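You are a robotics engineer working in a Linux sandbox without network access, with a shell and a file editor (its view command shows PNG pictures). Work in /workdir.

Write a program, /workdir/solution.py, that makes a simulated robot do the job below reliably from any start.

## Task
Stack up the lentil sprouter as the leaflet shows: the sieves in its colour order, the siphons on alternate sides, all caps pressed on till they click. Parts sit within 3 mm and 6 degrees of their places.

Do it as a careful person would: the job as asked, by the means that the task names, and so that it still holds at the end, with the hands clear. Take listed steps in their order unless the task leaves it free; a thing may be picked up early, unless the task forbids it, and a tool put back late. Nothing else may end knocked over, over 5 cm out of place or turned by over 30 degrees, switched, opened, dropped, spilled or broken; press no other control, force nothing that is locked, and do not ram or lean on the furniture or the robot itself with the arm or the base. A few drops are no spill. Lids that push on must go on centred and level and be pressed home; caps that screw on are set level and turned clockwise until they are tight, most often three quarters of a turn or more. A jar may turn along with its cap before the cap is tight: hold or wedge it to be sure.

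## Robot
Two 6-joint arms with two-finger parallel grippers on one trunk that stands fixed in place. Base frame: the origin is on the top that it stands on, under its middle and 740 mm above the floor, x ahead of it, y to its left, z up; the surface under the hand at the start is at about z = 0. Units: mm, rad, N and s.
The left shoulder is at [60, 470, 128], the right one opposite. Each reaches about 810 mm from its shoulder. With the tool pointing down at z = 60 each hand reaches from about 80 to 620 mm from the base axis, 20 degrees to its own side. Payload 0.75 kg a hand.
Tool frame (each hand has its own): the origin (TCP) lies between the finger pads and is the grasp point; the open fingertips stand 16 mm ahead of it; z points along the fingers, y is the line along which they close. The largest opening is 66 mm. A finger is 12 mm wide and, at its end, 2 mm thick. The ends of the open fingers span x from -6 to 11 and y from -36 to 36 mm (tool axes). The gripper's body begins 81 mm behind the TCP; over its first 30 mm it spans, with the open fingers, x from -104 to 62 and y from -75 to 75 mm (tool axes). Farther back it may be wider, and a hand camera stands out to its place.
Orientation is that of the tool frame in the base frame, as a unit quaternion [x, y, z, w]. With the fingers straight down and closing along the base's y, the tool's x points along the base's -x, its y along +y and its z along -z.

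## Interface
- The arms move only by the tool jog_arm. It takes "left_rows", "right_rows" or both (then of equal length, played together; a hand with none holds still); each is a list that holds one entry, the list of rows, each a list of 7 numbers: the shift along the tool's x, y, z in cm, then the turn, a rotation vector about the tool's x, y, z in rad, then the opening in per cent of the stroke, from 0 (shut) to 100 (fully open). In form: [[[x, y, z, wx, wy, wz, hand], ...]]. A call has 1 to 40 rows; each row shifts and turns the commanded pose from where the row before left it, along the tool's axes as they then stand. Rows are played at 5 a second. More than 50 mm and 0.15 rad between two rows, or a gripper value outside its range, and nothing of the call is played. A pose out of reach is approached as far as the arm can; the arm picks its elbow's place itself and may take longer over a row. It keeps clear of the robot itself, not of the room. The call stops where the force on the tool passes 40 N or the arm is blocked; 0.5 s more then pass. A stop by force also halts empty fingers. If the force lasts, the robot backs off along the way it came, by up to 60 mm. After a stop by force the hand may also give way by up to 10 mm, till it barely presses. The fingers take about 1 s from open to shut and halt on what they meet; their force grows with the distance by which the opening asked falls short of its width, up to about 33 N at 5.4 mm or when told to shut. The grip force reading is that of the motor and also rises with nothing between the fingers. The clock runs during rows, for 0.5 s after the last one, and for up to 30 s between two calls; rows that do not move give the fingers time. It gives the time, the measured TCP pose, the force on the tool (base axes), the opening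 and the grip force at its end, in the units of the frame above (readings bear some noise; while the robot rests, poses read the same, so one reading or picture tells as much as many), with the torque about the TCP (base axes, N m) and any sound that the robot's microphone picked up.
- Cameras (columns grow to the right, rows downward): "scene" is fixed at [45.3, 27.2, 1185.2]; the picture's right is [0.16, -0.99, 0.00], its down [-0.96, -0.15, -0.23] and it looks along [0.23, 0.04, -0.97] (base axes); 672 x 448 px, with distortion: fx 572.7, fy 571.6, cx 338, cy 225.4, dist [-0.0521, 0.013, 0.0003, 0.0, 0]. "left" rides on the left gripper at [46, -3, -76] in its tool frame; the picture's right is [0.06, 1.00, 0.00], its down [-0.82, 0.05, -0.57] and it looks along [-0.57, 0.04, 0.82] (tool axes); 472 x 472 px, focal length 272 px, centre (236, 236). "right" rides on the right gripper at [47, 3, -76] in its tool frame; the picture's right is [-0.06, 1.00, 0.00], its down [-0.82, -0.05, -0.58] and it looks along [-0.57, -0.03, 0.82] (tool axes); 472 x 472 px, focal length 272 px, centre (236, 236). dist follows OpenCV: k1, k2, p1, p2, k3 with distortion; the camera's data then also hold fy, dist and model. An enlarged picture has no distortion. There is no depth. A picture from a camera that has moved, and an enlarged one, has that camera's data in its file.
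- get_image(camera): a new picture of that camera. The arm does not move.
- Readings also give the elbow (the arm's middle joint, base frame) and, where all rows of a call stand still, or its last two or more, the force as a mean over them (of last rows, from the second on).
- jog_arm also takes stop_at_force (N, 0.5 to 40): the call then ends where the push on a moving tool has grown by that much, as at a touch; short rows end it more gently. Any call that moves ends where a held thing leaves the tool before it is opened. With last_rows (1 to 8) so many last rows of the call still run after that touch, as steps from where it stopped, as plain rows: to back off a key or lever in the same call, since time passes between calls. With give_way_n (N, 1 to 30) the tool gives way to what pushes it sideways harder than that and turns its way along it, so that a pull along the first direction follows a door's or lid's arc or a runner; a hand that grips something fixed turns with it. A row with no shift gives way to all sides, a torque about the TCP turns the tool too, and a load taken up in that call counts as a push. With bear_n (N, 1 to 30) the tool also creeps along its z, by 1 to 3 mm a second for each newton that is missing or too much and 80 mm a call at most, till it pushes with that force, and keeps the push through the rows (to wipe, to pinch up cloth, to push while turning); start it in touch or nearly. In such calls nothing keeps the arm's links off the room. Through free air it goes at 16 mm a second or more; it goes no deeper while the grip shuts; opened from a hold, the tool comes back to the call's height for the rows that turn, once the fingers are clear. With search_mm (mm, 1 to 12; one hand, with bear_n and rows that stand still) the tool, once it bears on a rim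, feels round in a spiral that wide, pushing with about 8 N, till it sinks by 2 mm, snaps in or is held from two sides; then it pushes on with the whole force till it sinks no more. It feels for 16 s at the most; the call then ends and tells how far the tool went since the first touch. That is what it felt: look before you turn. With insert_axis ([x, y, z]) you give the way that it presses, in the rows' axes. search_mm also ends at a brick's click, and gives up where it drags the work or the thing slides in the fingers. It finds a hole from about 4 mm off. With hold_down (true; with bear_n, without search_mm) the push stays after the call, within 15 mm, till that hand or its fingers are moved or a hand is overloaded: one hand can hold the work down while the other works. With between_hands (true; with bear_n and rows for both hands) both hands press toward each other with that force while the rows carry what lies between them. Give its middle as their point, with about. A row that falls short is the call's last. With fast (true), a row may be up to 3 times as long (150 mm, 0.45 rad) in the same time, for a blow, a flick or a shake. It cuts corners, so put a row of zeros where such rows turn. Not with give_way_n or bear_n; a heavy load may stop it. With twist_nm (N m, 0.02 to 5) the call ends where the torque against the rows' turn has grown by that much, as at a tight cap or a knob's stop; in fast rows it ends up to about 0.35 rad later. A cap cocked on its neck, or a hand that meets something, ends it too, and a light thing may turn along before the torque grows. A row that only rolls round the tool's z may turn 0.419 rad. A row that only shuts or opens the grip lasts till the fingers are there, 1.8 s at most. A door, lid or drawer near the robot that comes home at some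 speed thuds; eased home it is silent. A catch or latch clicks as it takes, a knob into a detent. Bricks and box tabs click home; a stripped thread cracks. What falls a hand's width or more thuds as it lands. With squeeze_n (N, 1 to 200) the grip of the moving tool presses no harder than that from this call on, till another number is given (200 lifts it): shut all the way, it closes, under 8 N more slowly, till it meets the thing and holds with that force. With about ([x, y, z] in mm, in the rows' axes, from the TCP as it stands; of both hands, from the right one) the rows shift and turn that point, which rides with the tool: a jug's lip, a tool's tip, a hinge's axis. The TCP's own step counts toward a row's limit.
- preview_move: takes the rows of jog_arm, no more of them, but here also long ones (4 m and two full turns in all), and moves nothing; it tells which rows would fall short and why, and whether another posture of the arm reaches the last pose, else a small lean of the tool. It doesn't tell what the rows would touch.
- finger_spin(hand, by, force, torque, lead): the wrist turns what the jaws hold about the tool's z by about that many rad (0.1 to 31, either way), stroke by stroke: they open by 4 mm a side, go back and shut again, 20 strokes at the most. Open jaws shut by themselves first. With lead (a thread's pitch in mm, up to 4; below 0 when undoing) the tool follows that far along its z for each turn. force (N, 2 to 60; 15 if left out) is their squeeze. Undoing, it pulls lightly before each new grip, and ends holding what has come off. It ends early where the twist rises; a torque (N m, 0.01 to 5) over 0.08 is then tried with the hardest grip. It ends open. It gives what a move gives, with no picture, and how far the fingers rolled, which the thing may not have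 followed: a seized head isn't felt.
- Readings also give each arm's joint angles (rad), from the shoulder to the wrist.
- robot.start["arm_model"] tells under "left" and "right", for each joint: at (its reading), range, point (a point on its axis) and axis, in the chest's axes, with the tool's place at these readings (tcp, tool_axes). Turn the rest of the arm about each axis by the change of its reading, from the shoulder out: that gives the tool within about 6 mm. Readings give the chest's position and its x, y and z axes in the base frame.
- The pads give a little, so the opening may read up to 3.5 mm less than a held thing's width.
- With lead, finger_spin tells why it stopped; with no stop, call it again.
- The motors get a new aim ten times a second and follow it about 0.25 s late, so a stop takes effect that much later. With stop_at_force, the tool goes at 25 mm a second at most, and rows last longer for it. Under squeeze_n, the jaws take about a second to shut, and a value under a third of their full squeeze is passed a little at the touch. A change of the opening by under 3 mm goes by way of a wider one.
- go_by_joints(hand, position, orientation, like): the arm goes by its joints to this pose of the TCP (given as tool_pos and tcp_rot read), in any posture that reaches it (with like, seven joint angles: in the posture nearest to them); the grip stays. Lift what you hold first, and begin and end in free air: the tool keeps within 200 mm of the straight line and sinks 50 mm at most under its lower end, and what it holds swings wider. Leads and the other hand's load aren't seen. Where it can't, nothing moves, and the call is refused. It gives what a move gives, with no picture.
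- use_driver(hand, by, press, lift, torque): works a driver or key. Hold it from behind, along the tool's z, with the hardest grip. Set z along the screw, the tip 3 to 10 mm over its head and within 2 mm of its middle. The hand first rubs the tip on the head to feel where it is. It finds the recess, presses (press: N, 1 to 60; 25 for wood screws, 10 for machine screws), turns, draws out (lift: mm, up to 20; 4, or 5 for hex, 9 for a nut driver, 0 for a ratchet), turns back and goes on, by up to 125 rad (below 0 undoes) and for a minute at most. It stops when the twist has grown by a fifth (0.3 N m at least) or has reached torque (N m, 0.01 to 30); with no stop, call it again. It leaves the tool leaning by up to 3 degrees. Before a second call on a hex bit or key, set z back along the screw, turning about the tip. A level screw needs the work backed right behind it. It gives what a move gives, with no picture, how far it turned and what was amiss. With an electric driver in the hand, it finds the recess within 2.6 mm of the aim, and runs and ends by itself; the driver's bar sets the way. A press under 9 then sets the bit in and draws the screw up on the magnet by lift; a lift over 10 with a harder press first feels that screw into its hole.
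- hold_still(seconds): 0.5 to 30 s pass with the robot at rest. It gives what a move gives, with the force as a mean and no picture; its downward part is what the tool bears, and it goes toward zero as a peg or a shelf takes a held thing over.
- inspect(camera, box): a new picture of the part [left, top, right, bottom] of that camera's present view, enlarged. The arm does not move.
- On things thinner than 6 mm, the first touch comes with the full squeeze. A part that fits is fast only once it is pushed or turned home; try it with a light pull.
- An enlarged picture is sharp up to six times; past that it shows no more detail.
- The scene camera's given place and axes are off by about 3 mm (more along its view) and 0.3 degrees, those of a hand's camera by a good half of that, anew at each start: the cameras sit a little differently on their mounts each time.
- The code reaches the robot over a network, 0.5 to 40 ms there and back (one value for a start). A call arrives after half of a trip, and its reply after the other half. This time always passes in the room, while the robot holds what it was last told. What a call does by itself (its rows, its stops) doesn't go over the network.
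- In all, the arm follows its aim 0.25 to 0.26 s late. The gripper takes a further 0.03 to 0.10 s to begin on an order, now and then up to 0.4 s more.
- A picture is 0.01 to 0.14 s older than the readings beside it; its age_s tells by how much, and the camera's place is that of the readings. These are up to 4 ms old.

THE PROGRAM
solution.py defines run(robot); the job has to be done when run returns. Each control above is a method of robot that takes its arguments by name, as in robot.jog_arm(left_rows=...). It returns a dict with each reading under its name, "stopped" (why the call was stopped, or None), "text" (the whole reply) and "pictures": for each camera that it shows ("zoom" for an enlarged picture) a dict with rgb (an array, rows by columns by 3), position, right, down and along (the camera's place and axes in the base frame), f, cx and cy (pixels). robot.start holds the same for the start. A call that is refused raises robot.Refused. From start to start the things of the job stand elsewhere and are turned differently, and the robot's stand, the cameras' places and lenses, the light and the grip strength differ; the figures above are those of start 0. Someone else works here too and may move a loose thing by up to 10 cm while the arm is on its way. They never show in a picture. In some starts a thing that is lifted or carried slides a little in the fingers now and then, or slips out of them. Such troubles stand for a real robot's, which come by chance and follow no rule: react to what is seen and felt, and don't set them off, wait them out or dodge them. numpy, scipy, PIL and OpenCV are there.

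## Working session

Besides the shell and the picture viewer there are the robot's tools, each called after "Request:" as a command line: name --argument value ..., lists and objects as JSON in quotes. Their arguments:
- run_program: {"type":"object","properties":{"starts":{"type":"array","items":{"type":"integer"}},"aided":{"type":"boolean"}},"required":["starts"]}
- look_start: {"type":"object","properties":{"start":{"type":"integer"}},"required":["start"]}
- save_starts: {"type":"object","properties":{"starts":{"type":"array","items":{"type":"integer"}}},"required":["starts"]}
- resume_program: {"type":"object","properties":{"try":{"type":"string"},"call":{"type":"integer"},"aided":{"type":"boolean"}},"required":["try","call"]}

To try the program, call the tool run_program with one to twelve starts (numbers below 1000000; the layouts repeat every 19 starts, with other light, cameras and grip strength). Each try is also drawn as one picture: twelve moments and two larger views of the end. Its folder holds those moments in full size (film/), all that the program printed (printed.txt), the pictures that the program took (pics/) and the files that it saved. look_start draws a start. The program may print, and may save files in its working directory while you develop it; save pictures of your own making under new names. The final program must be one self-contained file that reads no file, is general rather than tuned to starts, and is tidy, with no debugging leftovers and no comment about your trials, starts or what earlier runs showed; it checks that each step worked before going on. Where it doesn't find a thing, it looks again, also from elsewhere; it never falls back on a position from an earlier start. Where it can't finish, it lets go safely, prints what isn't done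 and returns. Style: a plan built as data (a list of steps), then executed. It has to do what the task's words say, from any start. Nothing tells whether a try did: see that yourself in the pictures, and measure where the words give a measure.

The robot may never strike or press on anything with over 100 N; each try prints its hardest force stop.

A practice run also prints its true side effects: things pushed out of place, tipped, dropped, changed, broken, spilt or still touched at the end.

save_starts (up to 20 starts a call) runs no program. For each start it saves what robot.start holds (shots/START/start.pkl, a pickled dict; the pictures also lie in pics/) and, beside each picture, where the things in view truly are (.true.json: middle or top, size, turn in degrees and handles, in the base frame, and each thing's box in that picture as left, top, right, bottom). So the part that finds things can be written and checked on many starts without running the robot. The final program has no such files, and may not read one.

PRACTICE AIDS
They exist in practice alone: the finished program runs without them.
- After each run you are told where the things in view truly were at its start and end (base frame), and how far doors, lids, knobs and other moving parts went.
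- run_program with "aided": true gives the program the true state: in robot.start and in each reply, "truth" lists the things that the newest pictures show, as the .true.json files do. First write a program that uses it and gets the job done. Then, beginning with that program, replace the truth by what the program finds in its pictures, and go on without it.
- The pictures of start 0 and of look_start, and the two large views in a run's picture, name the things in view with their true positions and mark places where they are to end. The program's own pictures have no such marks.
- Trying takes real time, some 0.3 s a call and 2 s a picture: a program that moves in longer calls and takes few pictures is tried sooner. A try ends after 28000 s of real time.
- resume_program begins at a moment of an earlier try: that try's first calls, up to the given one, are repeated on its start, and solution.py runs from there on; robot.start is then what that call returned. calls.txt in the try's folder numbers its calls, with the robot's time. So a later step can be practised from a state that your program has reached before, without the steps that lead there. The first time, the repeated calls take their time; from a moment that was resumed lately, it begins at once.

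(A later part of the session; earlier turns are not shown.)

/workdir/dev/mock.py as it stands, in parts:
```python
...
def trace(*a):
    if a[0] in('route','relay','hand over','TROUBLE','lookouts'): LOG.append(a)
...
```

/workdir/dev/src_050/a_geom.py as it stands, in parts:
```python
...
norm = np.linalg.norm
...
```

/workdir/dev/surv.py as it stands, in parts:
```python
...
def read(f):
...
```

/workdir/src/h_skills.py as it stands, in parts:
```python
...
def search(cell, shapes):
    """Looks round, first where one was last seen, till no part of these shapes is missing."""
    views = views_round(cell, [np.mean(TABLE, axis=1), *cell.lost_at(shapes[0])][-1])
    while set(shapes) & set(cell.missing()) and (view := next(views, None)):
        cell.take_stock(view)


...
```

```bash
cd /workdir && python3 dev/ends.py 028 035 036 2>&1 | cut -c1-170; cat src/e_belief.py
```

```text
028_start100 0,0 0,0 0,0 0,0 0,0 0,0 yaw [-1] worst tray 0.0 sieve 1.2 (in tray 1.2) rest 84.0
028_start101 1,-1 1,0 0,0 0,1 0,1 0,2 yaw [0] worst tray 2.0 sieve 1.9 (in tray 1.7) rest 71.9
028_start102 0,0 0,0 0,0 0,0 0,0 0,0 yaw [-1] worst tray 0.0 sieve 2.6 (in tray 2.6) rest 84.0
028_start103 1,-1 0,-1 1,-1 1,-1 1,0 0,0 yaw [-1] worst tray 1.4 sieve 1.4 (in tray 2.1) rest 71.9
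028_start104 0,0 0,0 0,-1 0,-1 0,-1 1,0 yaw [0] worst tray 1.0 sieve 31.2 (in tray 1.9) rest 85.7
028_start105 1,0 1,1 1,1 1,1 1,1 0,0 yaw [0] worst tray 1.4 sieve 1.4 (in tray 1.7) rest 80.0
028_start87 1,0 1,0 2,0 1,0 1,0 0,0 yaw [0] worst tray 2.0 sieve 2.1 (in tray 2.1) rest 1.0
028_start95 0,-1 0,-1 0,-1 1,-1 1,-1 1,-1 yaw [-1] worst tray 1.4 sieve 1.9 (in tray 1.4) rest 1.4
028_start96 -1,-1 0,-2 0,-2 0,-1 0,-1 1,0 yaw [0] worst tray 2.0 sieve 30.6 (in tray 1.7) rest 82.0
028_start97 0,1 0,1 1,1 1,1 1,1 0,1 yaw [0] worst tray 1.4 sieve 2.4 (in tray 1.7) rest 70.9
028_start98 0,-1 1,-1 1,0 1,0 0,-1 1,-1 yaw [0] worst tray 1.4 sieve 32.6 (in tray 1.9) rest 84.1
028_start99 0,0 1,-1 1,-1 0,-1 1,-1 1,-1 yaw [0] worst tray 1.4 sieve 1.6 (in tray 2.0) rest 86.0
035_start112 yaw [] worst tray 0.0 sieve 0.0 (in tray 0.0) rest 0.0
035_start200 yaw [] worst tray 0.0 sieve 0.0 (in tray 0.0) rest 0.0
035_start201 yaw [] worst tray 0.0 sieve 0.0 (in tray 0.0) rest 0.0
035_start202 yaw [] worst tray 0.0 sieve 0.0 (in tray 0.0) rest 0.0
035_start203 yaw [] worst tray 0.0 sieve 0.0 (in tray 0.0) rest 0.0
035_start204 yaw [] worst tray 0.0 sieve 0.0 (in tray 0.0) rest 0.0
035_start205 yaw [] worst tray 0.0 sieve 0.0 (in tray 0.0) rest 0.0
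035_start206 yaw [] worst tray 0.0 sieve 0.0 (in tray 0.0) rest 0.0
035_start207 yaw [] worst tray 0.0 sieve 0.0 (in tray 0.0) rest 0.0
035_start208 yaw [] worst tray 0.0 sieve 0.0 (in tray 0.0) rest 0.0
035_start209 yaw [] worst tray 0.0 sieve 0.0 (in tray 0.0) rest 0.0
035_start210 yaw [] worst tray 0.0 sieve 0.0 (in tray 0.0) rest 0.0
036_start112 yaw [] worst tray 0.0 sieve 0.0 (in tray 0.0) rest 0.0
036_start203 yaw [] worst tray 0.0 sieve 0.0 (in tray 0.0) rest 0.0
036_start206 yaw [] worst tray 0.0 sieve 0.0 (in tray 0.0) rest 0.0
036_start209 yaw [] worst tray 0.0 sieve 0.0 (in tray 0.0) rest 0.0
036_start210 yaw [] worst tray 0.0 sieve 0.0 (in tray 0.0) rest 0.0
036_start64 yaw [] worst tray 0.0 sieve 0.0 (in tray 0.0) rest 0.0
036_start66 yaw [] worst tray 0.0 sieve 0.0 (in tray 0.0) rest 0.0
036_start97 yaw [] worst tray 0.0 sieve 0.0 (in tray 0.0) rest 0.0
# ---------------------------------------------------------------- what is believed

class Trouble(Exception):
    """A step did not work; it may be tried again."""


class Belief:
    """One Kalman filter over the errors of the arms, the cameras and the things."""

    def __init__(self):
        self.doubt = np.zeros((0, 0))
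        self.members = []

    def enrol(self, member, doubt):
        self.members.append(member)
        self.doubt = block_diag(self.doubt, doubt)
        return np.arange(len(self.doubt) - len(doubt), len(self.doubt))

    def fade(self, slot, kept, fresh):
        self.doubt[slot] *= kept
        self.doubt[:, slot] *= kept
        self.doubt[np.ix_(slot, slot)] += (1 - kept ** 2) * fresh

    def loosen(self, bodies, doubt):
        """Allows that these bodies have moved as one, about the place of the first."""
        rates = np.zeros((len(self.doubt), 6))
        for body in bodies:
            rates[body.slot] = lever(body.local[:3, 3] - bodies[0].local[:3, 3])
        self.doubt += rates @ doubt @ rates.T

    def between(self, body, other):
        """How the errors show in the pose of body relative to other, and that pose's doubt."""
        rates = body.rates() - lever(body.place - other.frame[:3, 3]) @ other.rates()
        return rates, rates @ self.doubt @ rates.T

    def absorb(self, rates, step, information, pull):
        """Takes in a fit that lay step away from what was expected; far ones count less."""
        noise = spread(0.15 + 0.05 * norm(step[:3]), 0.1 * DEG + 0.05 * norm(step[3:]))
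        gain = self.doubt @ rates.T @ inv(np.eye(6) + information @ (rates @ self.doubt @ rates.T + noise))
        change = gain @ (information @ step + pull)
        self.doubt -= gain @ information @ rates @ self.doubt
        self.doubt = (self.doubt + self.doubt.T) / 2
        for member in self.members:
            member.correct(change[member.slot])

    def tie(self, body, other, seat, play):
        """Takes in that body has the pose seat on other, but for some play."""
        self.absorb(self.between(body, other)[0], offset(other.frame @ seat, body.frame), inv(play), 0)


class Body:
    """Something with a pose, in the room or riding on a hand."""

    def __init__(self, belief, local, doubt, hand=None, shape=None):
        self.belief, self.local, self.hand, self.shape = belief, local, hand, shape
        self.slot = belief.enrol(self, doubt)
        self.merit = 0.0        # how well it has matched its shape
        self.facing = 0.0       # how sure it is that its ends are not mixed up

    @property
    def frame(self):
        return self.hand.frame @ self.local if self.hand else self.local

    @property
    def place(self):
        return self.frame[:3, 3]

    def rates(self):
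        if self.hand is None:
            return np.eye(6, len(self.belief.doubt), self.slot[0])
        tool = self.hand.frame
        rates = lever(self.place - tool[:3, 3]) @ self.hand.rates()
        rates[:, self.slot] = twice(tool)
        return rates

    def correct(self, step):
        self.local = nudged(self.local, step)

    def pass_to(self, hand):
        """From now on it rides on that hand or, with None, rests in the room."""
        frame, change = self.frame, np.eye(len(self.belief.doubt))
        change[self.slot] = (twice(hand.frame).T @ self.belief.between(self, hand)[0] if hand
                             else self.rates())
        self.belief.doubt = change @ self.belief.doubt @ change.T
        self.hand, self.local = hand, inv(hand.frame) @ frame if hand else frame
```

```bash
cd /workdir && cat src/a_geom.py src/b_shape.py src/d_arm.py
```

```text
"""Stacks up the lentil sprouter as its leaflet shows.

run() reads the leaflet, turns it into a list of steps and carries them out one by one. The arms
are soft and their readings are off, so one hand fits each part while the other hand's camera
watches. Outlines fitted to the pictures feed one Kalman filter over the arms, cameras and parts.
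"""

import itertools
import re
from dataclasses import dataclass
from functools import cache

import cv2
import numpy as np
from scipy.linalg import block_diag
from scipy.sparse.csgraph import dijkstra
from scipy.spatial.transform import Rotation

# ---------------------------------------------------------------- poses (mm, rad)

UP = np.array([0.0, 0.0, 1.0])
DEG = np.pi / 180
norm = np.linalg.norm
inv = np.linalg.inv


def rot(vector):
    return cv2.Rodrigues(np.asarray(vector, float))[0]


def rotvec(matrix):
    return Rotation.from_matrix(matrix[:3, :3]).as_rotvec()


def pose(place=(0, 0, 0), turn=None):
    result = np.eye(4)
    result[:3, 3] = place
    if turn is not None:
        result[:3, :3] = turn
    return result


def flat(x, y, z=0.0, yaw=0.0):
    return pose((x, y, z), rot(UP * yaw))


def shifted(frame, by):
    return pose(by) @ frame


def apply(frame, points):
    return np.asarray(points, float) @ frame[:3, :3].T + frame[:3, 3]


def yaw_of(frame):
    return np.arctan2(frame[1, 0], frame[0, 0])


def tilt_of(frame):
    return np.arccos(np.clip(frame[2, 2], -1, 1))


def wrap(angle, period=2 * np.pi):
    return (angle + period / 2) % period - period / 2


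def unit(vectors):
    return vectors / np.maximum(norm(vectors, axis=-1, keepdims=True), 1e-9)


def nudged(frame, step):
    """The frame shifted by step[:3] and turned about its own origin by step[3:]."""
    return pose(frame[:3, 3] + step[:3], rot(step[3:]) @ frame[:3, :3])


def offset(frame, origin):
    """The step that nudges origin onto frame."""
    return np.r_[frame[:3, 3] - origin[:3, 3], rotvec(frame[:3, :3] @ origin[:3, :3].T)]


def skew(v):
    return np.array([[0, -v[2], v[1]], [v[2], 0, -v[0]], [-v[1], v[0], 0.0]])


def lever(arm):
    """Carries a small step of a rigid body to a point that lies arm further on."""
    result = np.eye(6)
    result[:3, 3:] = -skew(arm)
    return result


def spread(shift, turn):
    """A covariance of small steps from standard deviations, each one number or three."""
    return np.diag(np.r_[np.ones(3) * shift, np.ones(3) * turn] ** 2)


def twice(turn):
    """Turns both halves of a small step into other axes."""
    return np.kron(np.eye(2), turn[:3, :3])


# ---------------------------------------------------------------- shapes of the parts

class Solid:
    """A convex profile of (radius, height) points swept round a rectangle or a point."""

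    def __init__(self, profile, core=(0, 0), x=0.0):
        self.profile = np.array(profile, float)
        self.core = np.array(core, float)
        self.centre = np.array([x, 0.0])
        sides = unit(np.roll(self.profile, -1, 0) - self.profile)
        self.normals = np.c_[sides[:, 1], -sides[:, 0]]
        self.limits = (self.normals * self.profile).sum(1)
        self.rings = [np.vstack(columns) for columns in zip(*[
            self.ring(i) for i, (radius, _) in enumerate(self.profile) if radius > FILLED])]

    def ring(self, index):
        """Points along one edge, their tangents and the normals of the two faces there."""
        radius, height = self.profile[index]
        places, outward = [], []
        for quarter, signs in enumerate(QUARTERS):
            out = np.array([np.cos(quarter * np.pi / 2), np.sin(quarter * np.pi / 2)])
            reach = self.core[1 - quarter % 2] + min(radius, 0)
            for along in spaced(-reach, reach, 2.5):
                places.append(out * (self.core + radius) + along * np.array([-out[1], out[0]]))
                outward.append(out)
            for angle in spaced(0, np.pi / 2, 1.5 / max(radius, 0.1)) + quarter * np.pi / 2:
                outward.append(np.array([np.cos(angle), np.sin(angle)]))
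                places.append(self.core * signs + radius * outward[-1])
        outward, ones = np.array(outward), np.ones(len(places))
        faces = [np.c_[outward * n[0], ones * n[1]] for n in self.normals[[index - 1, index]]]
        return (np.c_[places + self.centre, ones * height],
                np.c_[-outward[:, 1], outward[:, 0], 0 * ones], *faces)

    def outline(self, eye):
        """Points, tangents and outward normals of the contour as seen from eye."""
        points, tangents, before, after = self.rings
        rays = eye - points
        turning = (rays * before).sum(1) * (rays * after).sum(1) < 0
        pieces = [(points[turning], tangents[turning], (before + after)[turning])]
        for low, high, normal in zip(self.profile, np.roll(self.profile, -1, 0), self.normals):
            if abs(normal[0]) < 0.3 or min(low[0], high[0]) <= 0 or norm(high - low) < 2.5:
                continue
            for signs, side in itertools.product(QUARTERS, (1, -1)):
                corner = self.centre + self.core * signs
                toward = eye[:2] - corner
                cosine = (low[0] - normal[1] * (eye[2] - low[1]) / normal[0]) / norm(toward)
                angle = np.arctan2(toward[1], toward[0]) + side * np.arccos(np.clip(cosine, -1, 1))
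                out = np.array([np.cos(angle), np.sin(angle)])
                if abs(cosine) < 1 and (out * signs > 0).all():
                    a, b = (np.r_[corner + out * end[0], end[1]] for end in (low, high))
                    shares = spaced(0, 1, 1.5 / norm(b - a))[:, None]
                    pieces.append((a + shares * (b - a), unit(b - a) + 0 * shares,
                                   np.r_[out * normal[0], normal[1]] + 0 * shares))
        return [np.vstack(columns) for columns in zip(*pieces)]

    def distance(self, points):
        """About how far points lie outside the solid; below zero inside."""
        dx = np.abs(points[..., 0] - self.centre[0]) - self.core[0]
        dy = np.abs(points[..., 1]) - self.core[1]
        radius = np.hypot(np.maximum(dx, 0), np.maximum(dy, 0)) + np.minimum(np.maximum(dx, dy), 0)
        return np.max([radius * n[0] + points[..., 2] * n[1] - limit
                       for n, limit in zip(self.normals, self.limits)], axis=0)

    def hides(self, points, eye, margin):
        """Which points lie behind the solid, grown by margin, as seen from eye."""
        rays = unit(eye - points)
        rays[np.abs(rays) < 1e-6] = 1e-6
        wide = self.core + self.profile[:, 0].max()
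        low = np.r_[self.centre - wide, self.profile[:, 1].min()] - max(margin, 0)
        high = np.r_[self.centre + wide, self.profile[:, 1].max()] + max(margin, 0)
        a, b = (low - points) / rays, (high - points) / rays
        enter, leave = np.maximum(np.minimum(a, b).max(1), 0), np.maximum(a, b).min(1)
        crossing = np.flatnonzero(leave > enter)
        lengths = np.linspace(enter[crossing], leave[crossing], 32)[..., None]
        hidden = np.zeros(len(points), bool)
        hidden[crossing] = (self.distance(points[crossing] + lengths * rays[crossing]) < margin).any(0)
        return hidden


QUARTERS = np.array([(1, 1), (-1, 1), (-1, -1), (1, -1)])
FILLED = -100.0


def spaced(low, high, step):
    count = int(round((high - low) / step))
    return low + (np.arange(count) + 0.5) * (high - low) / max(count, 1)


def block(length, width, corner, bottom, top, bevel=0.0, wall=None, x=0.0):
    """A box with round corners; with wall, only a frame of that thickness."""
    inner = FILLED if wall is None else corner - wall
    profile = [(inner, bottom), (corner, bottom), (corner, top - bevel)]
    profile += [(corner - bevel, top)] if bevel else []
    profile += [(inner + bevel, top), (inner, top - bevel)] if wall and bevel else [(inner, top)]
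    return Solid(profile, (length / 2 - corner, width / 2 - corner), x)


def post(width, bottom, top, bevel=0.0, wall=None, x=0.0):
    return block(width, width, width / 2, bottom, top, bevel, wall, x)


# Each colour's hue, as log(red / green) and log(blue / green), and the way in which its
# red, green and blue differ from those of the table.
COLOURS = {"white": ((0.08, -0.12), (-0.45, 0.2, 1)), "red": ((1.1, -0.35), (0.6, -1, -0.3)),
           "green": ((-0.25, -0.42), (-1, 1, 0.2)), "blue": ((-0.2, 0.3), (-1, 0, 1)),
           "orange": ((0.6, -0.72), (1, 0.3, -0.3)), "purple": ((0.33, 0.33), (-0.3, -0.5, 1)),
           "yellow": ((0.2, -1.05), (0.3, 1, -0.3))}


def hue_of(rgb):
    logs = np.log(rgb + 10)
    return logs[..., ::2] - logs[..., 1:2]


def colour_of(rgb):
    distances = [norm(hue_of(rgb) - hue, axis=-1) for hue, _ in COLOURS.values()]
    return np.array(list(COLOURS))[np.argmin(distances, axis=0)]


@dataclass(eq=False)
class Shape:
    name: str
    colour: str
    solids: list            # what stands out from the background
    marks: list = ()        # details that show by their shading alone
    milky: list = ()        # what hardly shows but hides what lies behind it
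    clear: list = ()        # what neither shows nor hides
    period: float = 0.0     # the turn after which its outline is the same; 0 if round
    ways: int = 18          # in how many turns about its axis it may be fitted
    level: float = 0.0      # the height of its outline as seen from above
    likeness: float = 0.7   # how well an outline must match to be taken for it
    slopes: tuple = (12, 25, 38)    # the degrees by which it may lie tilted after a fall

    def __post_init__(self):
        self.opaque = [*self.solids, *self.marks]
        self.screens = [*self.opaque, *self.milky]
        whole = [*self.screens, *self.clear]
        self.hull = np.array([[*s.centre, *s.core, *s.profile.min(0), *s.profile.max(0)] for s in whole])
        self.skin = np.vstack([s.rings[0][::min(7, len(s.rings[0]) // 16)] for s in whole])
        self.girth = (self.hull[:, 3] + self.hull[:, 6]).max()
        self.turns = [flat(0, 0, 0, 2 * np.pi * k / self.ways) for k in range(self.ways)]

    def tint(self, height):
        """How its colour differs from its background: the table or, higher up, the grey stack."""
        (red, blue), tint = COLOURS[self.colour]
        if height > 25 and self.colour in ("orange", "yellow"):
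            tint = np.array([red, 0, blue]) - (red + blue) / 3
        return unit(np.array(tint, float))


RIM, FOOT, FLOOR = 40.0, 7.0, 7.2
SIPHON_X, SIPHON_TOP, BED_X = 42.0, 20.2, -17.6
LID_TOP, HANDLE_X, COLLAR_X, COLLAR_TOP, VENT_X, VENT_TOP = 11.6, 4.9, -35.9, 20.4, 40.1, 20.0
FUNNEL_NECK, FUNNEL_TIP = 31.7, 42.4

PAN = Shape("drip pan", "green",
            [block(123, 88, 2.5, 10.8, RIM, 1.1, 3.9), block(140, 104.7, 12, 9.8, 10.8)],
            [block(140, 104.7, 12, 0, 9.8)], period=np.pi, ways=1, level=8, likeness=0.8)
TRAY = Shape("tray", "white", [block(120.2, 85.2, 8.6, 36.3, RIM, 0.2, 3.04)],
             [block(2.4, 75.4, 1, FLOOR, 14.5, 0.6, x=23.3), post(7.7, FLOOR, SIPHON_TOP, 1, x=SIPHON_X)],
             [block(113, 78, 5, 0, FLOOR)], [block(120, 85, 8, FOOT, RIM, wall=3)],
             period=np.pi, ways=1, level=39)
LID = Shape("lid", "green", [block(120, 84.9, 2, FOOT, LID_TOP, 1.8), block(112.5, 78.3, 4.2, 0, FOOT)],
            [post(21.7, LID_TOP, COLLAR_TOP, 0.8, 4.6, x=COLLAR_X),
             post(7.7, LID_TOP, VENT_TOP, 1, x=VENT_X),
             block(13.3, 35.2, 4, LID_TOP, 29.3, 2.2, x=HANDLE_X)],
            period=np.pi, ways=1, level=8)
FUNNEL = Shape("funnel", "white",
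               [Solid([(FILLED, 0), (25, 0), (25, 15.2), (9.8, FUNNEL_NECK), (FILLED, FUNNEL_NECK)])],
               [post(12, FUNNEL_NECK, FUNNEL_TIP, 1)], level=10, slopes=(90, 127))
CAP = Shape("siphon cap", "red", [post(15, 0, 18.2, 1.5)], level=9, slopes=(90,))
VENT = Shape("vent cap", "white", [post(21.4, 0, 14.9, 2)], level=7, slopes=(90,))
LEAFLET = Shape("leaflet", "white", [block(420, 297, 1, -2, 0)], clear=[block(420, 297, 1, -40, 0)])
SIEVES = {colour: Shape(colour + " sieve", colour, [block(76, 76, 5.7, 0, 5)],
                        [post(11.8, 5, 18.4, 0.8)], period=np.pi / 2, ways=2, level=3)
          for colour in ("blue", "green", "orange", "purple", "yellow")}
PARTS = {PAN: 1, TRAY: 5, LID: 1, **dict.fromkeys(SIEVES.values(), 1), FUNNEL: 1, VENT: 1, CAP: 5}

TABLE_TOP = Shape("table", "white", [block(900, 1500, 1, -100, 0)]), flat(330, 50)
WALL = Shape("wall", "white", [block(2000, 2000, 1, 0, 2000)])
# The robot's own camera post and the feet of its arms.
FIXTURES = [(Shape("fixture", "white", [solid]), flat(*place)) for solid, place in (
    (post(110, 0, 90), (0, 0)), (post(70, 0, 900), (-5, 0)),
    *itertools.product((post(200, 0, 8), post(135, 0, 85)), ((60, 470), (60, -470))))]


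# ---------------------------------------------------------------- the arms

AXES = np.array([(0, 0, 1), (0, 1, 0), (0, 1, 0), (0, 0, 1), (0, 1, 0), (0, 0, 1)], float)
LINKS = np.array([(0, 0, 0), (59.55, 0, 300), (0, 0, 200), (0, 0, 100), (0, 0, 104.8), (0, 0, 95)])
LOWEST = np.array([-2.9, -1.2, 0.36, -2.9, 0.25, -2.9])
HIGHEST = np.array([2.9, 1.17, 2.75, 2.9, 2.12, 2.9])
DOWN = np.diag([-1.0, 1.0, -1.0, 1.0])
STROKE = 66.0
TABLE = ((20, 720), (-600, 720))

# What is unknown of an arm: its joints' zeros, their bending under load, where its base
# stands, and a remainder at the tool that changes from place to place.
ZEROS, BENDING, BASE, SLACK = slice(0, 6), slice(6, 12), slice(12, 15), slice(15, 21)
SLACK_DOUBT = spread(0.8, 0.25 * DEG)
ARM_DOUBT = block_diag(spread(np.array([1.5, 1, 1]) * DEG, np.array([3.5, 2.5, 2.5]) * DEG),
                       spread(0.05 * DEG, 0.4 * DEG), np.diag([6, 6, 4]) ** 2, SLACK_DOUBT)
LENS_DOUBT = spread((1.5, 1.5, 3), 0.25 * DEG)


def chain(joints):
    """The tool's pose and the joints' places and axes, all from the shoulder."""
    turn, place, places, axes = np.eye(3), np.zeros(3), [], []
    for axis, link, angle in zip(AXES, LINKS, joints):
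        places.append(place)
        axes.append(turn @ axis)
        turn = turn @ rot(axis * angle)
        place = place + turn @ link
    return pose(place, turn), np.array(places), np.array(axes)


def unchain(tool):
    """Joint angles for a tool pose; beyond reach the elbow comes out straight."""
    x, y, z = tool[:3, 3] - LINKS[4:, 2].sum() * tool[:3, 2]
    upper, fore, kink = norm(LINKS[1]), LINKS[2:4, 2].sum(), np.arctan2(*LINKS[1, ::2])
    cosine = (x * x + y * y + z * z - upper ** 2 - fore ** 2) / (2 * upper * fore)
    elbow = np.arccos(np.clip(cosine, -1, 1))
    waist = np.arctan2(y, x)
    raised = np.arctan2(np.hypot(x, y), z) - np.arctan2(np.sin(elbow), upper / fore + np.cos(elbow))
    wrist = (rot(UP * waist) @ rot(AXES[1] * (raised + elbow))).T @ tool[:3, :3]
    return np.array([waist, raised - kink, elbow + kink, np.arctan2(wrist[1, 2], wrist[0, 2]),
                     tilt_of(wrist), np.arctan2(wrist[2, 1], -wrist[2, 0])])


def loads(joints):
    """The hand's weight as a torque on each joint, in hand weights times 100 mm."""
    _, places, axes = chain(joints)
    arms = places[5] - places
    return (axes[:, 1] * arms[:, 0] - axes[:, 0] * arms[:, 1]) / 100


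def sag_and_friction(joints):
    """How far each joint hangs from its aim, and how far to either side of that it sticks."""
    load = loads(joints)
    return (load * (0, 4.9, 2, 8, 3, 0) / 1000,
            ((2, 4.5, 3, 2, 3, 2.5) + abs(load) * (0, 3.2, 1, 2, 1, 0)) / 1000)


@cache
def hand_balls(gap):
    """Balls (centre and radius, in the tool's frame) that fill the fingers and the hand."""
    balls = [(x, side * (gap / 2 + y), 15 - back, radius)
             for side in (1, -1) for back in (0, 5, 11, 19, 29, 42)
             for radius in [0.9 + 0.17 * back]
             for x, y in ((-1.9 - 0.36 * back + radius, radius),
                          (8 + 0.19 * back - radius, 1.6 + 0.48 * back - radius))]
    balls += [(x, side * (gap / 2 + y), z, 19) for side in (1, -1)
              for x, y, z in ((-15, 15, -52), (5, 22, -52), (-12, 26, -80), (8, 26, -80))]
    balls += [(0, y, -115, 34) for y in (-40, 0, 40)]
    balls += [(40, 0, -98, 22), (-50, 0, -125, 25), (-80, 0, -112, 33), (0, 0, -160, 40)]
    return np.array(balls)


FINGER = np.array([(8.6, -0.4, 16.4), (8.6, 2.4, 16.4), (-2.8, -0.4, 16.4), (-30, -0.4, -55),
                   (19, 22, -40), (29, 50, -55), (-45, 50, -55)])


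class Arm:
    """One arm: its readings, the pose that it is told, and the errors of its model."""

    def __init__(self, cell, name, side):
        self.cell, self.name, self.side = cell, name, side
        self.shoulder = np.array([60.0, 470.0 * side, 128.0])
        self.errors = np.zeros(len(ARM_DOUBT))
        self.slot = cell.belief.enrol(self, ARM_DOUBT)
        self.opening = self.gap = STROKE
        self.load = self.grasp = None
        self.balked = []        # postures that came to nothing in the present step
        start = cell.robot.start
        self.joints = self.told(self.tool_in(start))
        self.lose_step()
        self.mount = inv(self.tool_in(start)) @ camera_of(start["pictures"][name])
        self.lens = Body(cell.belief, self.mount, twice(self.mount) @ LENS_DOUBT @ twice(self.mount).T, self)

    @property
    def other(self):
        return next(arm for arm in self.cell.arms if arm is not self)

    def tool_in(self, reply):
        return pose(reply[self.name + "_tool_pos"],
                    Rotation.from_quat(reply[self.name + "_tcp_rot"]).as_matrix())

    def told(self, tool):
        """The joint angles that the robot itself links with a tool pose."""
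        return unchain(shifted(tool, -self.shoulder))

    def nominal(self, joints):
        return shifted(chain(joints)[0], self.shoulder)

    def tool_at(self, joints):
        """Where the tool truly is at these readings."""
        bent = joints + self.errors[ZEROS] + self.errors[BENDING] * loads(joints)
        return nudged(shifted(self.nominal(bent), self.errors[BASE]), self.errors[SLACK])

    def joints_for(self, tool):
        """The readings at which the tool truly has this pose."""
        bent = self.told(shifted(nudged(tool, -self.errors[SLACK]), -self.errors[BASE]))
        joints = bent - self.errors[ZEROS]
        return joints - self.errors[BENDING] * loads(joints)

    @property
    def frame(self):
        return self.tool_at(self.joints)

    def rates(self):
        tool, places, axes = chain(self.joints + self.errors[ZEROS])
        by_joint = np.vstack([np.cross(axes, tool[:3, 3] - places).T, axes.T])
        rates = np.zeros((6, len(self.cell.belief.doubt)))
        rates[:, self.slot] = np.c_[by_joint, by_joint * loads(self.joints), np.eye(6, 3), np.eye(6)]
        return rates

    def correct(self, step):
        self.errors += step

    def note(self, tool):
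        """Takes in a reading of the tool's pose."""
        joints = self.told(tool)
        way = norm((joints - self.joints) * (400, 400, 300, 200, 200, 100))
        kept = np.exp(-way / 2000 - (way / 200) ** 2)
        self.errors[SLACK] *= kept
        self.cell.belief.fade(self.slot[SLACK], kept, SLACK_DOUBT)
        self.joints = joints

    def balls(self, joints, gap):
        """Balls that fill the hand and, after them, the arm."""
        places, hand = chain(joints + self.errors[ZEROS])[1], hand_balls(round(gap))
        upper_arm = rot(UP * joints[0]) @ rot(AXES[1] * joints[1]) @ UP * LINKS[1, 2]
        limbs = self.shoulder + self.errors[BASE] + np.vstack([
            np.linspace(places[4], places[2], 7), np.linspace(upper_arm, 0, 5, endpoint=False)])
        return np.c_[np.vstack([apply(self.tool_at(joints), hand[:, :3]), limbs]),
                     np.r_[hand[:, 3], np.full(len(limbs), 42)]]

    def off_own_foot(self, joints, gap):
        """How far the hand is outside the zone round the arm's foot that the robot will not enter."""
        hand = hand_balls(round(gap))
        return (norm(apply(chain(joints)[0], hand[:, :3]) + UP * 71, axis=1) - 0.75 * hand[:, 3]).min() - 114

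    def way_up(self, place):
        """The direction in which the hand leaves a place: up and, near the arm's foot, outward."""
        outward = (place - self.shoulder) * (1, 1, 0)
        return UP + unit(outward) * np.clip((175 - norm(outward)) / 70, 0, 0.7)

    def line(self, *tools):
        """Joint angles along straight lines through these tool poses."""
        path = [self.joints_for(tools[0])]
        for start, end in zip(tools, tools[1:]):
            step = offset(end, start)
            count = int(norm(step * (1, 1, 1, 200, 200, 200)) / 15) + 1
            path += [self.joints_for(nudged(start, step * k / count)) for k in range(1, count + 1)]
        return path

    def aims_along(self, path, pace):
        """One aim a row that takes the joints along path in spite of sag and friction."""
        path = np.array([self.joints, *path])
        path = np.vstack([np.linspace(a, b, 5) for a, b in zip(path, path[1:])])
        tools = [chain(joints)[0] for joints in path]
        steps = np.array([offset(b, a) for a, b in zip(tools, tools[1:])])
        lengths = np.max([norm(steps[:, :3], axis=1), 300 * norm(steps[:, 3:], axis=1),
                          280 * abs(np.diff(path, axis=0)).max(1)], axis=0)
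        marks = np.r_[0, np.cumsum(lengths + 1e-9)]
        speeds = [0.35, 0.7, *np.ones(max(0, int(np.ceil(marks[-1] / pace - 2.2)))), 0.7, 0.35, 0.1]
        lead = self.told(self.aim) - self.joints + sag_and_friction(self.joints)[0]
        aims, last = [self.told(self.aim)], self.joints
        for mark in np.cumsum(speeds) / sum(speeds) * marks[-1]:
            joints = np.array([np.interp(mark, marks, angles) for angles in path.T])
            sag, friction = sag_and_friction(joints)
            stuck = np.clip(lead, -friction - 0.004, friction + 0.004) * np.exp(-30 * abs(joints - last))
            lead = np.clip(lead + 4 * (joints - last),
                           np.minimum(-friction, stuck), np.maximum(friction, stuck))
            step = offset(chain(joints - sag + lead)[0], chain(aims[-1])[0])
            count = 1 + int(max(norm(step[:3]) / 48, norm(step[3:]) / 0.145))
            aims += list(np.linspace(aims[-1], joints - sag + lead, count + 1)[1:])
            last = joints
        return aims[1:]

    def play(self, aims, **options):
        """Sends joint aims as rows, rounded as the robot rounds them."""
        for first in range(0, len(aims), 40):
            rows = []
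            for joints in aims[first:first + 40]:
                step = inv(self.aim) @ self.nominal(joints)
                shift, turn = np.round(step[:3, 3] / 10, 2), np.round(rotvec(step), 4)
                self.aim = self.aim @ pose(10 * shift, rot(turn))
                rows.append([float(v) for v in (*shift, *turn, 100 * self.opening / STROKE)])
            reply = self.cell.call("jog_arm", **{self.name + "_rows": [rows]}, **options)
            if options or reply["stopped"] or any("out of reach" in key for key in reply):
                for arm in self.cell.arms:
                    arm.lose_step()
            if not options and (reply["stopped"] or abs(self.joints - joints).max() > 0.15):
                self.balked.append(joints)
                raise Trouble(f"the {self.name} arm stopped short")
        return reply

    def follow(self, path, pace=36.0):
        return self.play(self.aims_along(path, pace))

    def move(self, *tools, pace=12.0):
        return self.follow(self.line(self.frame, *tools)[1:], pace)

    def grip(self, opening):
        rows = int(abs(opening - self.gap) / 12) + 3
        self.opening = opening
        return self.play([self.told(self.aim)] * rows)

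    def lose_step(self):
        """After a stop the robot picks the commanded pose itself; this is a guess at it."""
        self.aim = self.nominal(self.joints - sag_and_friction(self.joints)[0])
        self.in_step = False

    def get_in_step(self):
        """Makes the robot's commanded pose known again; needs free air round the hand."""
        if self.in_step:
            return
        self.lose_step()
        self.cell.call("go_by_joints", hand=self.name, position=self.aim[:3, 3].tolist(),
                       orientation=Rotation.from_matrix(self.aim[:3, :3]).as_quat().tolist())
        self.in_step = True

    def posture(self, bearing, radius, height, lean=0.0, roll=0.0):
        """Joint angles by degrees toward the other arm, reach, height, outward lean and roll."""
        turn = rot(AXES[1] * -lean * DEG) @ DOWN[:3, :3] @ rot(UP * roll * self.side * DEG)
        return unchain(flat(0, 0, 0, -self.side * bearing * DEG)
                       @ pose((radius, 0, height - self.shoulder[2]), turn))
```

```bash
cd /workdir && awk '/STEP orange/,/STEP siphon cap 2/' runs/028_start102/trace.txt | cut -c1-170; awk '/STEP siphon cap 2/,/STEP blue/' runs/028_start102/trace.txt | cut -c1-170
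```

```text
[137] STEP orange sieve 291.5 72
[137] route orange sieve [290.47 151.35   0.19] 1.7554212162573033 ('left', (2, np.float64(0.2792526803190927)))
[140] take H orang 1.00/0.88
[140] TROUBLE the orange sieve lies otherwise than it seemed to
[140] route orange sieve [290.44 151.31   0.2 ] 1.7797750366882528 ('left', (2, np.float64(0.2792526803190927)))
[142] take H orang 1.00/0.86
[144] take H orang 1.00/0.82
[145] settle [ 0.6   0.41 -0.92]
[146] gap 10.4
[147] lookouts [(-60, np.float64(3.2)), (30, np.float64(2.8))]
[149] base H tray 0.95/1.00
[151] own H orang 0.92/0.54
[152] moved tray 0.7337683633721463
[152] look H tray 0.84/0.71 orang 0.90/0.90
[152] misfit [ 0.18  2.29 51.35  0.13  0.64 -0.45] 51.8 err [ 2.24  0.65 -0.18] tilt 0
[155] look H tray 0.71/0.32 orang 0.53/0.91
[155] misfit [-1.93  2.93 45.64 -0.35  0.03 -0.31] 45.9 err [1.06 0.38 1.07] tilt 0
[156] settle [-0.51 -0.79  1.35]
[158] own H orang 0.94/0.37
[159] touch H orang 0.91/0.67
[159] misfit [-0.49  3.34 22.29  0.5   0.28  0.26] 22.8 err [ 0.55 -0.34  0.72] tilt 1
[160] settle [0.26 0.43 2.87]
[160] misfit [-0.38 -0.39  8.13  0.14  0.4  -0.42] 8.5 err [ 0.68 -0.02  0.56] tilt 0
[161] misfit [-0.31 -0.69 -0.02  0.04 -0.15 -0.01] 0.1 err [ 0.66 -0.3   0.41] tilt 0
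[162] own H orang 1.00/0.21
[163] touch H orang 0.87/0.61
[163] misfit [-0.37 -0.79  0.05  0.05  0.24 -0.31] 0.2 err [ 0.66 -0.41  0.48] tilt 0
[163] misfit [-0.37 -0.79  0.05  0.05  0.24 -0.31] 0.2 err [ 0.66 -0.41  0.48] tilt 0
[163] lean [-0. -0.  0.] [-0.35 -0.8   0.  ]
[163] misfit [-0.37 -0.79  0.05  0.05  0.24 -0.31] 0.2 err [ 0.66 -0.41  0.48] tilt 0
[166] end H orang 0.95/0.72
[166] misfit [-0.18 -0.39 -0.14  0.12  0.11 -0.21] 0.0 err [ 0.84 -0.02  0.29] tilt 0
[167] STEP siphon cap 2 348.5 75
[167] STEP siphon cap 2 348.5 75
[167] route siphon cap [217.16  68.05  -0.03] 2.3312328769926207 ('left', (0, np.float64(0.0)))
[170] take H sipho 1.00/1.00
[172] take H sipho 0.99/1.00
[173] settle [0.32 0.49 0.22]
[174] gap 13.6
[175] lookouts [(-30, np.float64(3.3)), (45, np.float64(2.7))]
[177] base H tray 0.94/0.94
[179] own H sipho 0.93/0.37
[180] look H tray 0.77/0.85 sipho 0.72/0.85
[180] misfit [-0.78 -1.73 32.88 -0.41  0.11 -0.17] 32.9 
[183] look H tray 0.89/0.87 sipho 0.81/0.77
[183] misfit [-0.98 -0.03 20.55  0.15  0.27 -0.03] 20.6 
[184] settle [-0.4  -0.05 -1.62]
[184] misfit [ 0.42  0.08 17.62  0.15 -0.06  0.25] 17.6 
[185] misfit [ 0.43 -1.21  2.79 -0.25 -0.15  0.17] 2.8 
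[186] REPLY snap None
[186] misfit [ 0.83 -0.69  1.29 -0.24 -0.15  0.07] 1.3 
[186] lean [-1.34 -0.63  0.  ] [-0.54 -1.27  0.  ]
[186] misfit [ 0.83 -0.69  1.29 -0.24 -0.15  0.07] 1.3 
[187] settle [ 0.52  1.27 -1.8 ]
[188] settle [ 0.56  1.16 -1.77]
[190] STEP tray 3 392.8 81
[190] route tray [ 536.82 -217.67   -0.01] 1.2145957100788332 ('right', (12, np.float64(0.13962634015954636)))
[193] take H tray 0.96/0.65
[195] take H tray 0.87/0.53
[196] settle [-0.25 -0.93  0.04]
[197] gap 2.2
[198] lookouts [(-45, np.float64(0.9)), (45, np.float64(5.2))]
[200] base H tray 0.99/0.94
[202] look H tray 0.93/0.52 tray 0.76/0.71
[202] misfit [ 1.13 -1.72 27.47 -0.3  -0.45  0.02] 28.1 err [0.96 0.4  0.47] tilt 0
[205] look H tray 0.51/0.22 tray 0.74/0.86
[205] misfit [-0.55 -0.28 12.64 -0.63  0.18 -0.12] 13.4 err [ 0.5  -0.03 -0.36] tilt 1
[206] settle [ 1.8  -0.13  1.87]
[207] settle [-0.87  0.72  0.19]
[208] settle [ 0.73 -0.26 -1.14]
[208] misfit [-0.73  0.46 11.14  0.05  0.    0.25] 11.2 err [0.26 0.48 0.14] tilt 1
[209] misfit [-0.37 -0.44 -0.03  0.2  -0.12 -0.33] 0.3 err [ 0.58  0.52 -0.03] tilt 0
[210] touch H tray 0.68/0.85
[210] misfit [-0.47 -0.78  0.21 -0.35 -0.08 -0.33] 0.6 err [0.49 0.37 0.21] tilt 0
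[210] misfit [-0.47 -0.78  0.21 -0.35 -0.08 -0.33] 0.6 err [0.49 0.37 0.21] tilt 0
[210] lean [-0.35 -0.35  0.  ] [-0.88 -0.97  0.  ]
[210] misfit [-0.47 -0.78  0.21 -0.35 -0.08 -0.33] 0.6 err [0.49 0.37 0.21] tilt 0
[211] settle [-0.18  0.39 -0.8 ]
[214] end H tray 0.73/0.92
[214] misfit [-0.05 -0.07 -0.14 -0.43 -0.01 -0.14] 0.3 err [-0.07  0.11 -0.14] tilt 0
[215] STEP blue sieve 442.7 87
```

```bash
cd /workdir && cat > dev/sv3.py <<'E'
import sys,glob,re,numpy as np
np.set_printoptions(precision=2,suppress=True,linewidth=200)
rows=[]
vec=lambda s:np.array(s.split(),float)
for pat in sys.argv[1:]:
  for d in sorted(glob.glob(f'runs/{pat}*')):
    T=open(d+'/trace.txt').read()
    for seg in re.split(r'\[\d+\] STEP ',T)[1:]:
        if 'sieve' not in seg.split('\n')[0]: continue
        m=re.search(r'lean \[(.*?)\] \[(.*?)\](.*)',seg,re.S)
        if not m: continue
        s=re.findall(r'settle \[(.*?)\]',m[3]);e=re.findall(r'misfit \[(.*?)\] \S+ ?(?:err \[(.*?)\])?',m[3])
        if not e: continue
        pre=-vec(s[-1])[:2] if s else vec(m[2])[:2]
        end=vec(e[-1][0])[:2];err=vec(e[-1][1])[:2] if e[-1][1] else np.full(2,np.nan)
        rows.append(np.r_[len(s),vec(m[2])[:2],pre,end,end-pre,err,end-err])
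R=np.array(rows);print(len(R),'n first pre end end-pre err true')
for k in (0,1,2):
    x=R[R[:,0]==k]
    if len(x): print(k,len(x),np.nanmean(x,0)[1:],'\n    ',np.nanstd(x,0)[1:])
print(np.nanmean(R,0)[1:],'\n',np.nanstd(R,0)[1:]);print(np.sort(np.linalg.norm(R[:,5:7],axis=1))[-12:])
E
python3 dev/sv3.py 028
```

```text
60 n first pre end end-pre err true
0 45 [-0.07 -0.   -0.07 -0.   -0.27  0.03 -0.2   0.03  0.28  0.17 -0.48 -0.14] 
     [0.43 0.43 0.43 0.43 0.72 0.56 0.56 0.45 0.77 0.57 0.89 0.7 ]
1 9 [ 0.57 -0.73  0.05 -0.13 -0.37 -0.05 -0.42  0.08  0.21  0.11 -0.58 -0.17] 
     [0.55 0.7  0.39 0.31 0.97 0.73 1.   0.66 0.55 0.63 0.72 0.75]
2 6 [ 0.52 -0.44  0.06  0.13 -0.21 -0.15 -0.27 -0.28  0.04  0.24 -0.51 -0.47] 
     [0.78 0.8  0.6  0.33 0.41 0.45 0.44 0.4  0.21 0.32 0.48 0.15]
[ 0.09 -0.15 -0.04 -0.01 -0.28 -0.   -0.24  0.    0.25  0.16 -0.5  -0.16] 
 [0.56 0.59 0.45 0.41 0.74 0.59 0.64 0.49 0.71 0.57 0.84 0.7 ]
[1.34 1.38 1.45 1.47 1.53 1.63 1.68 1.75 1.79 1.95 1.99 2.58]
```

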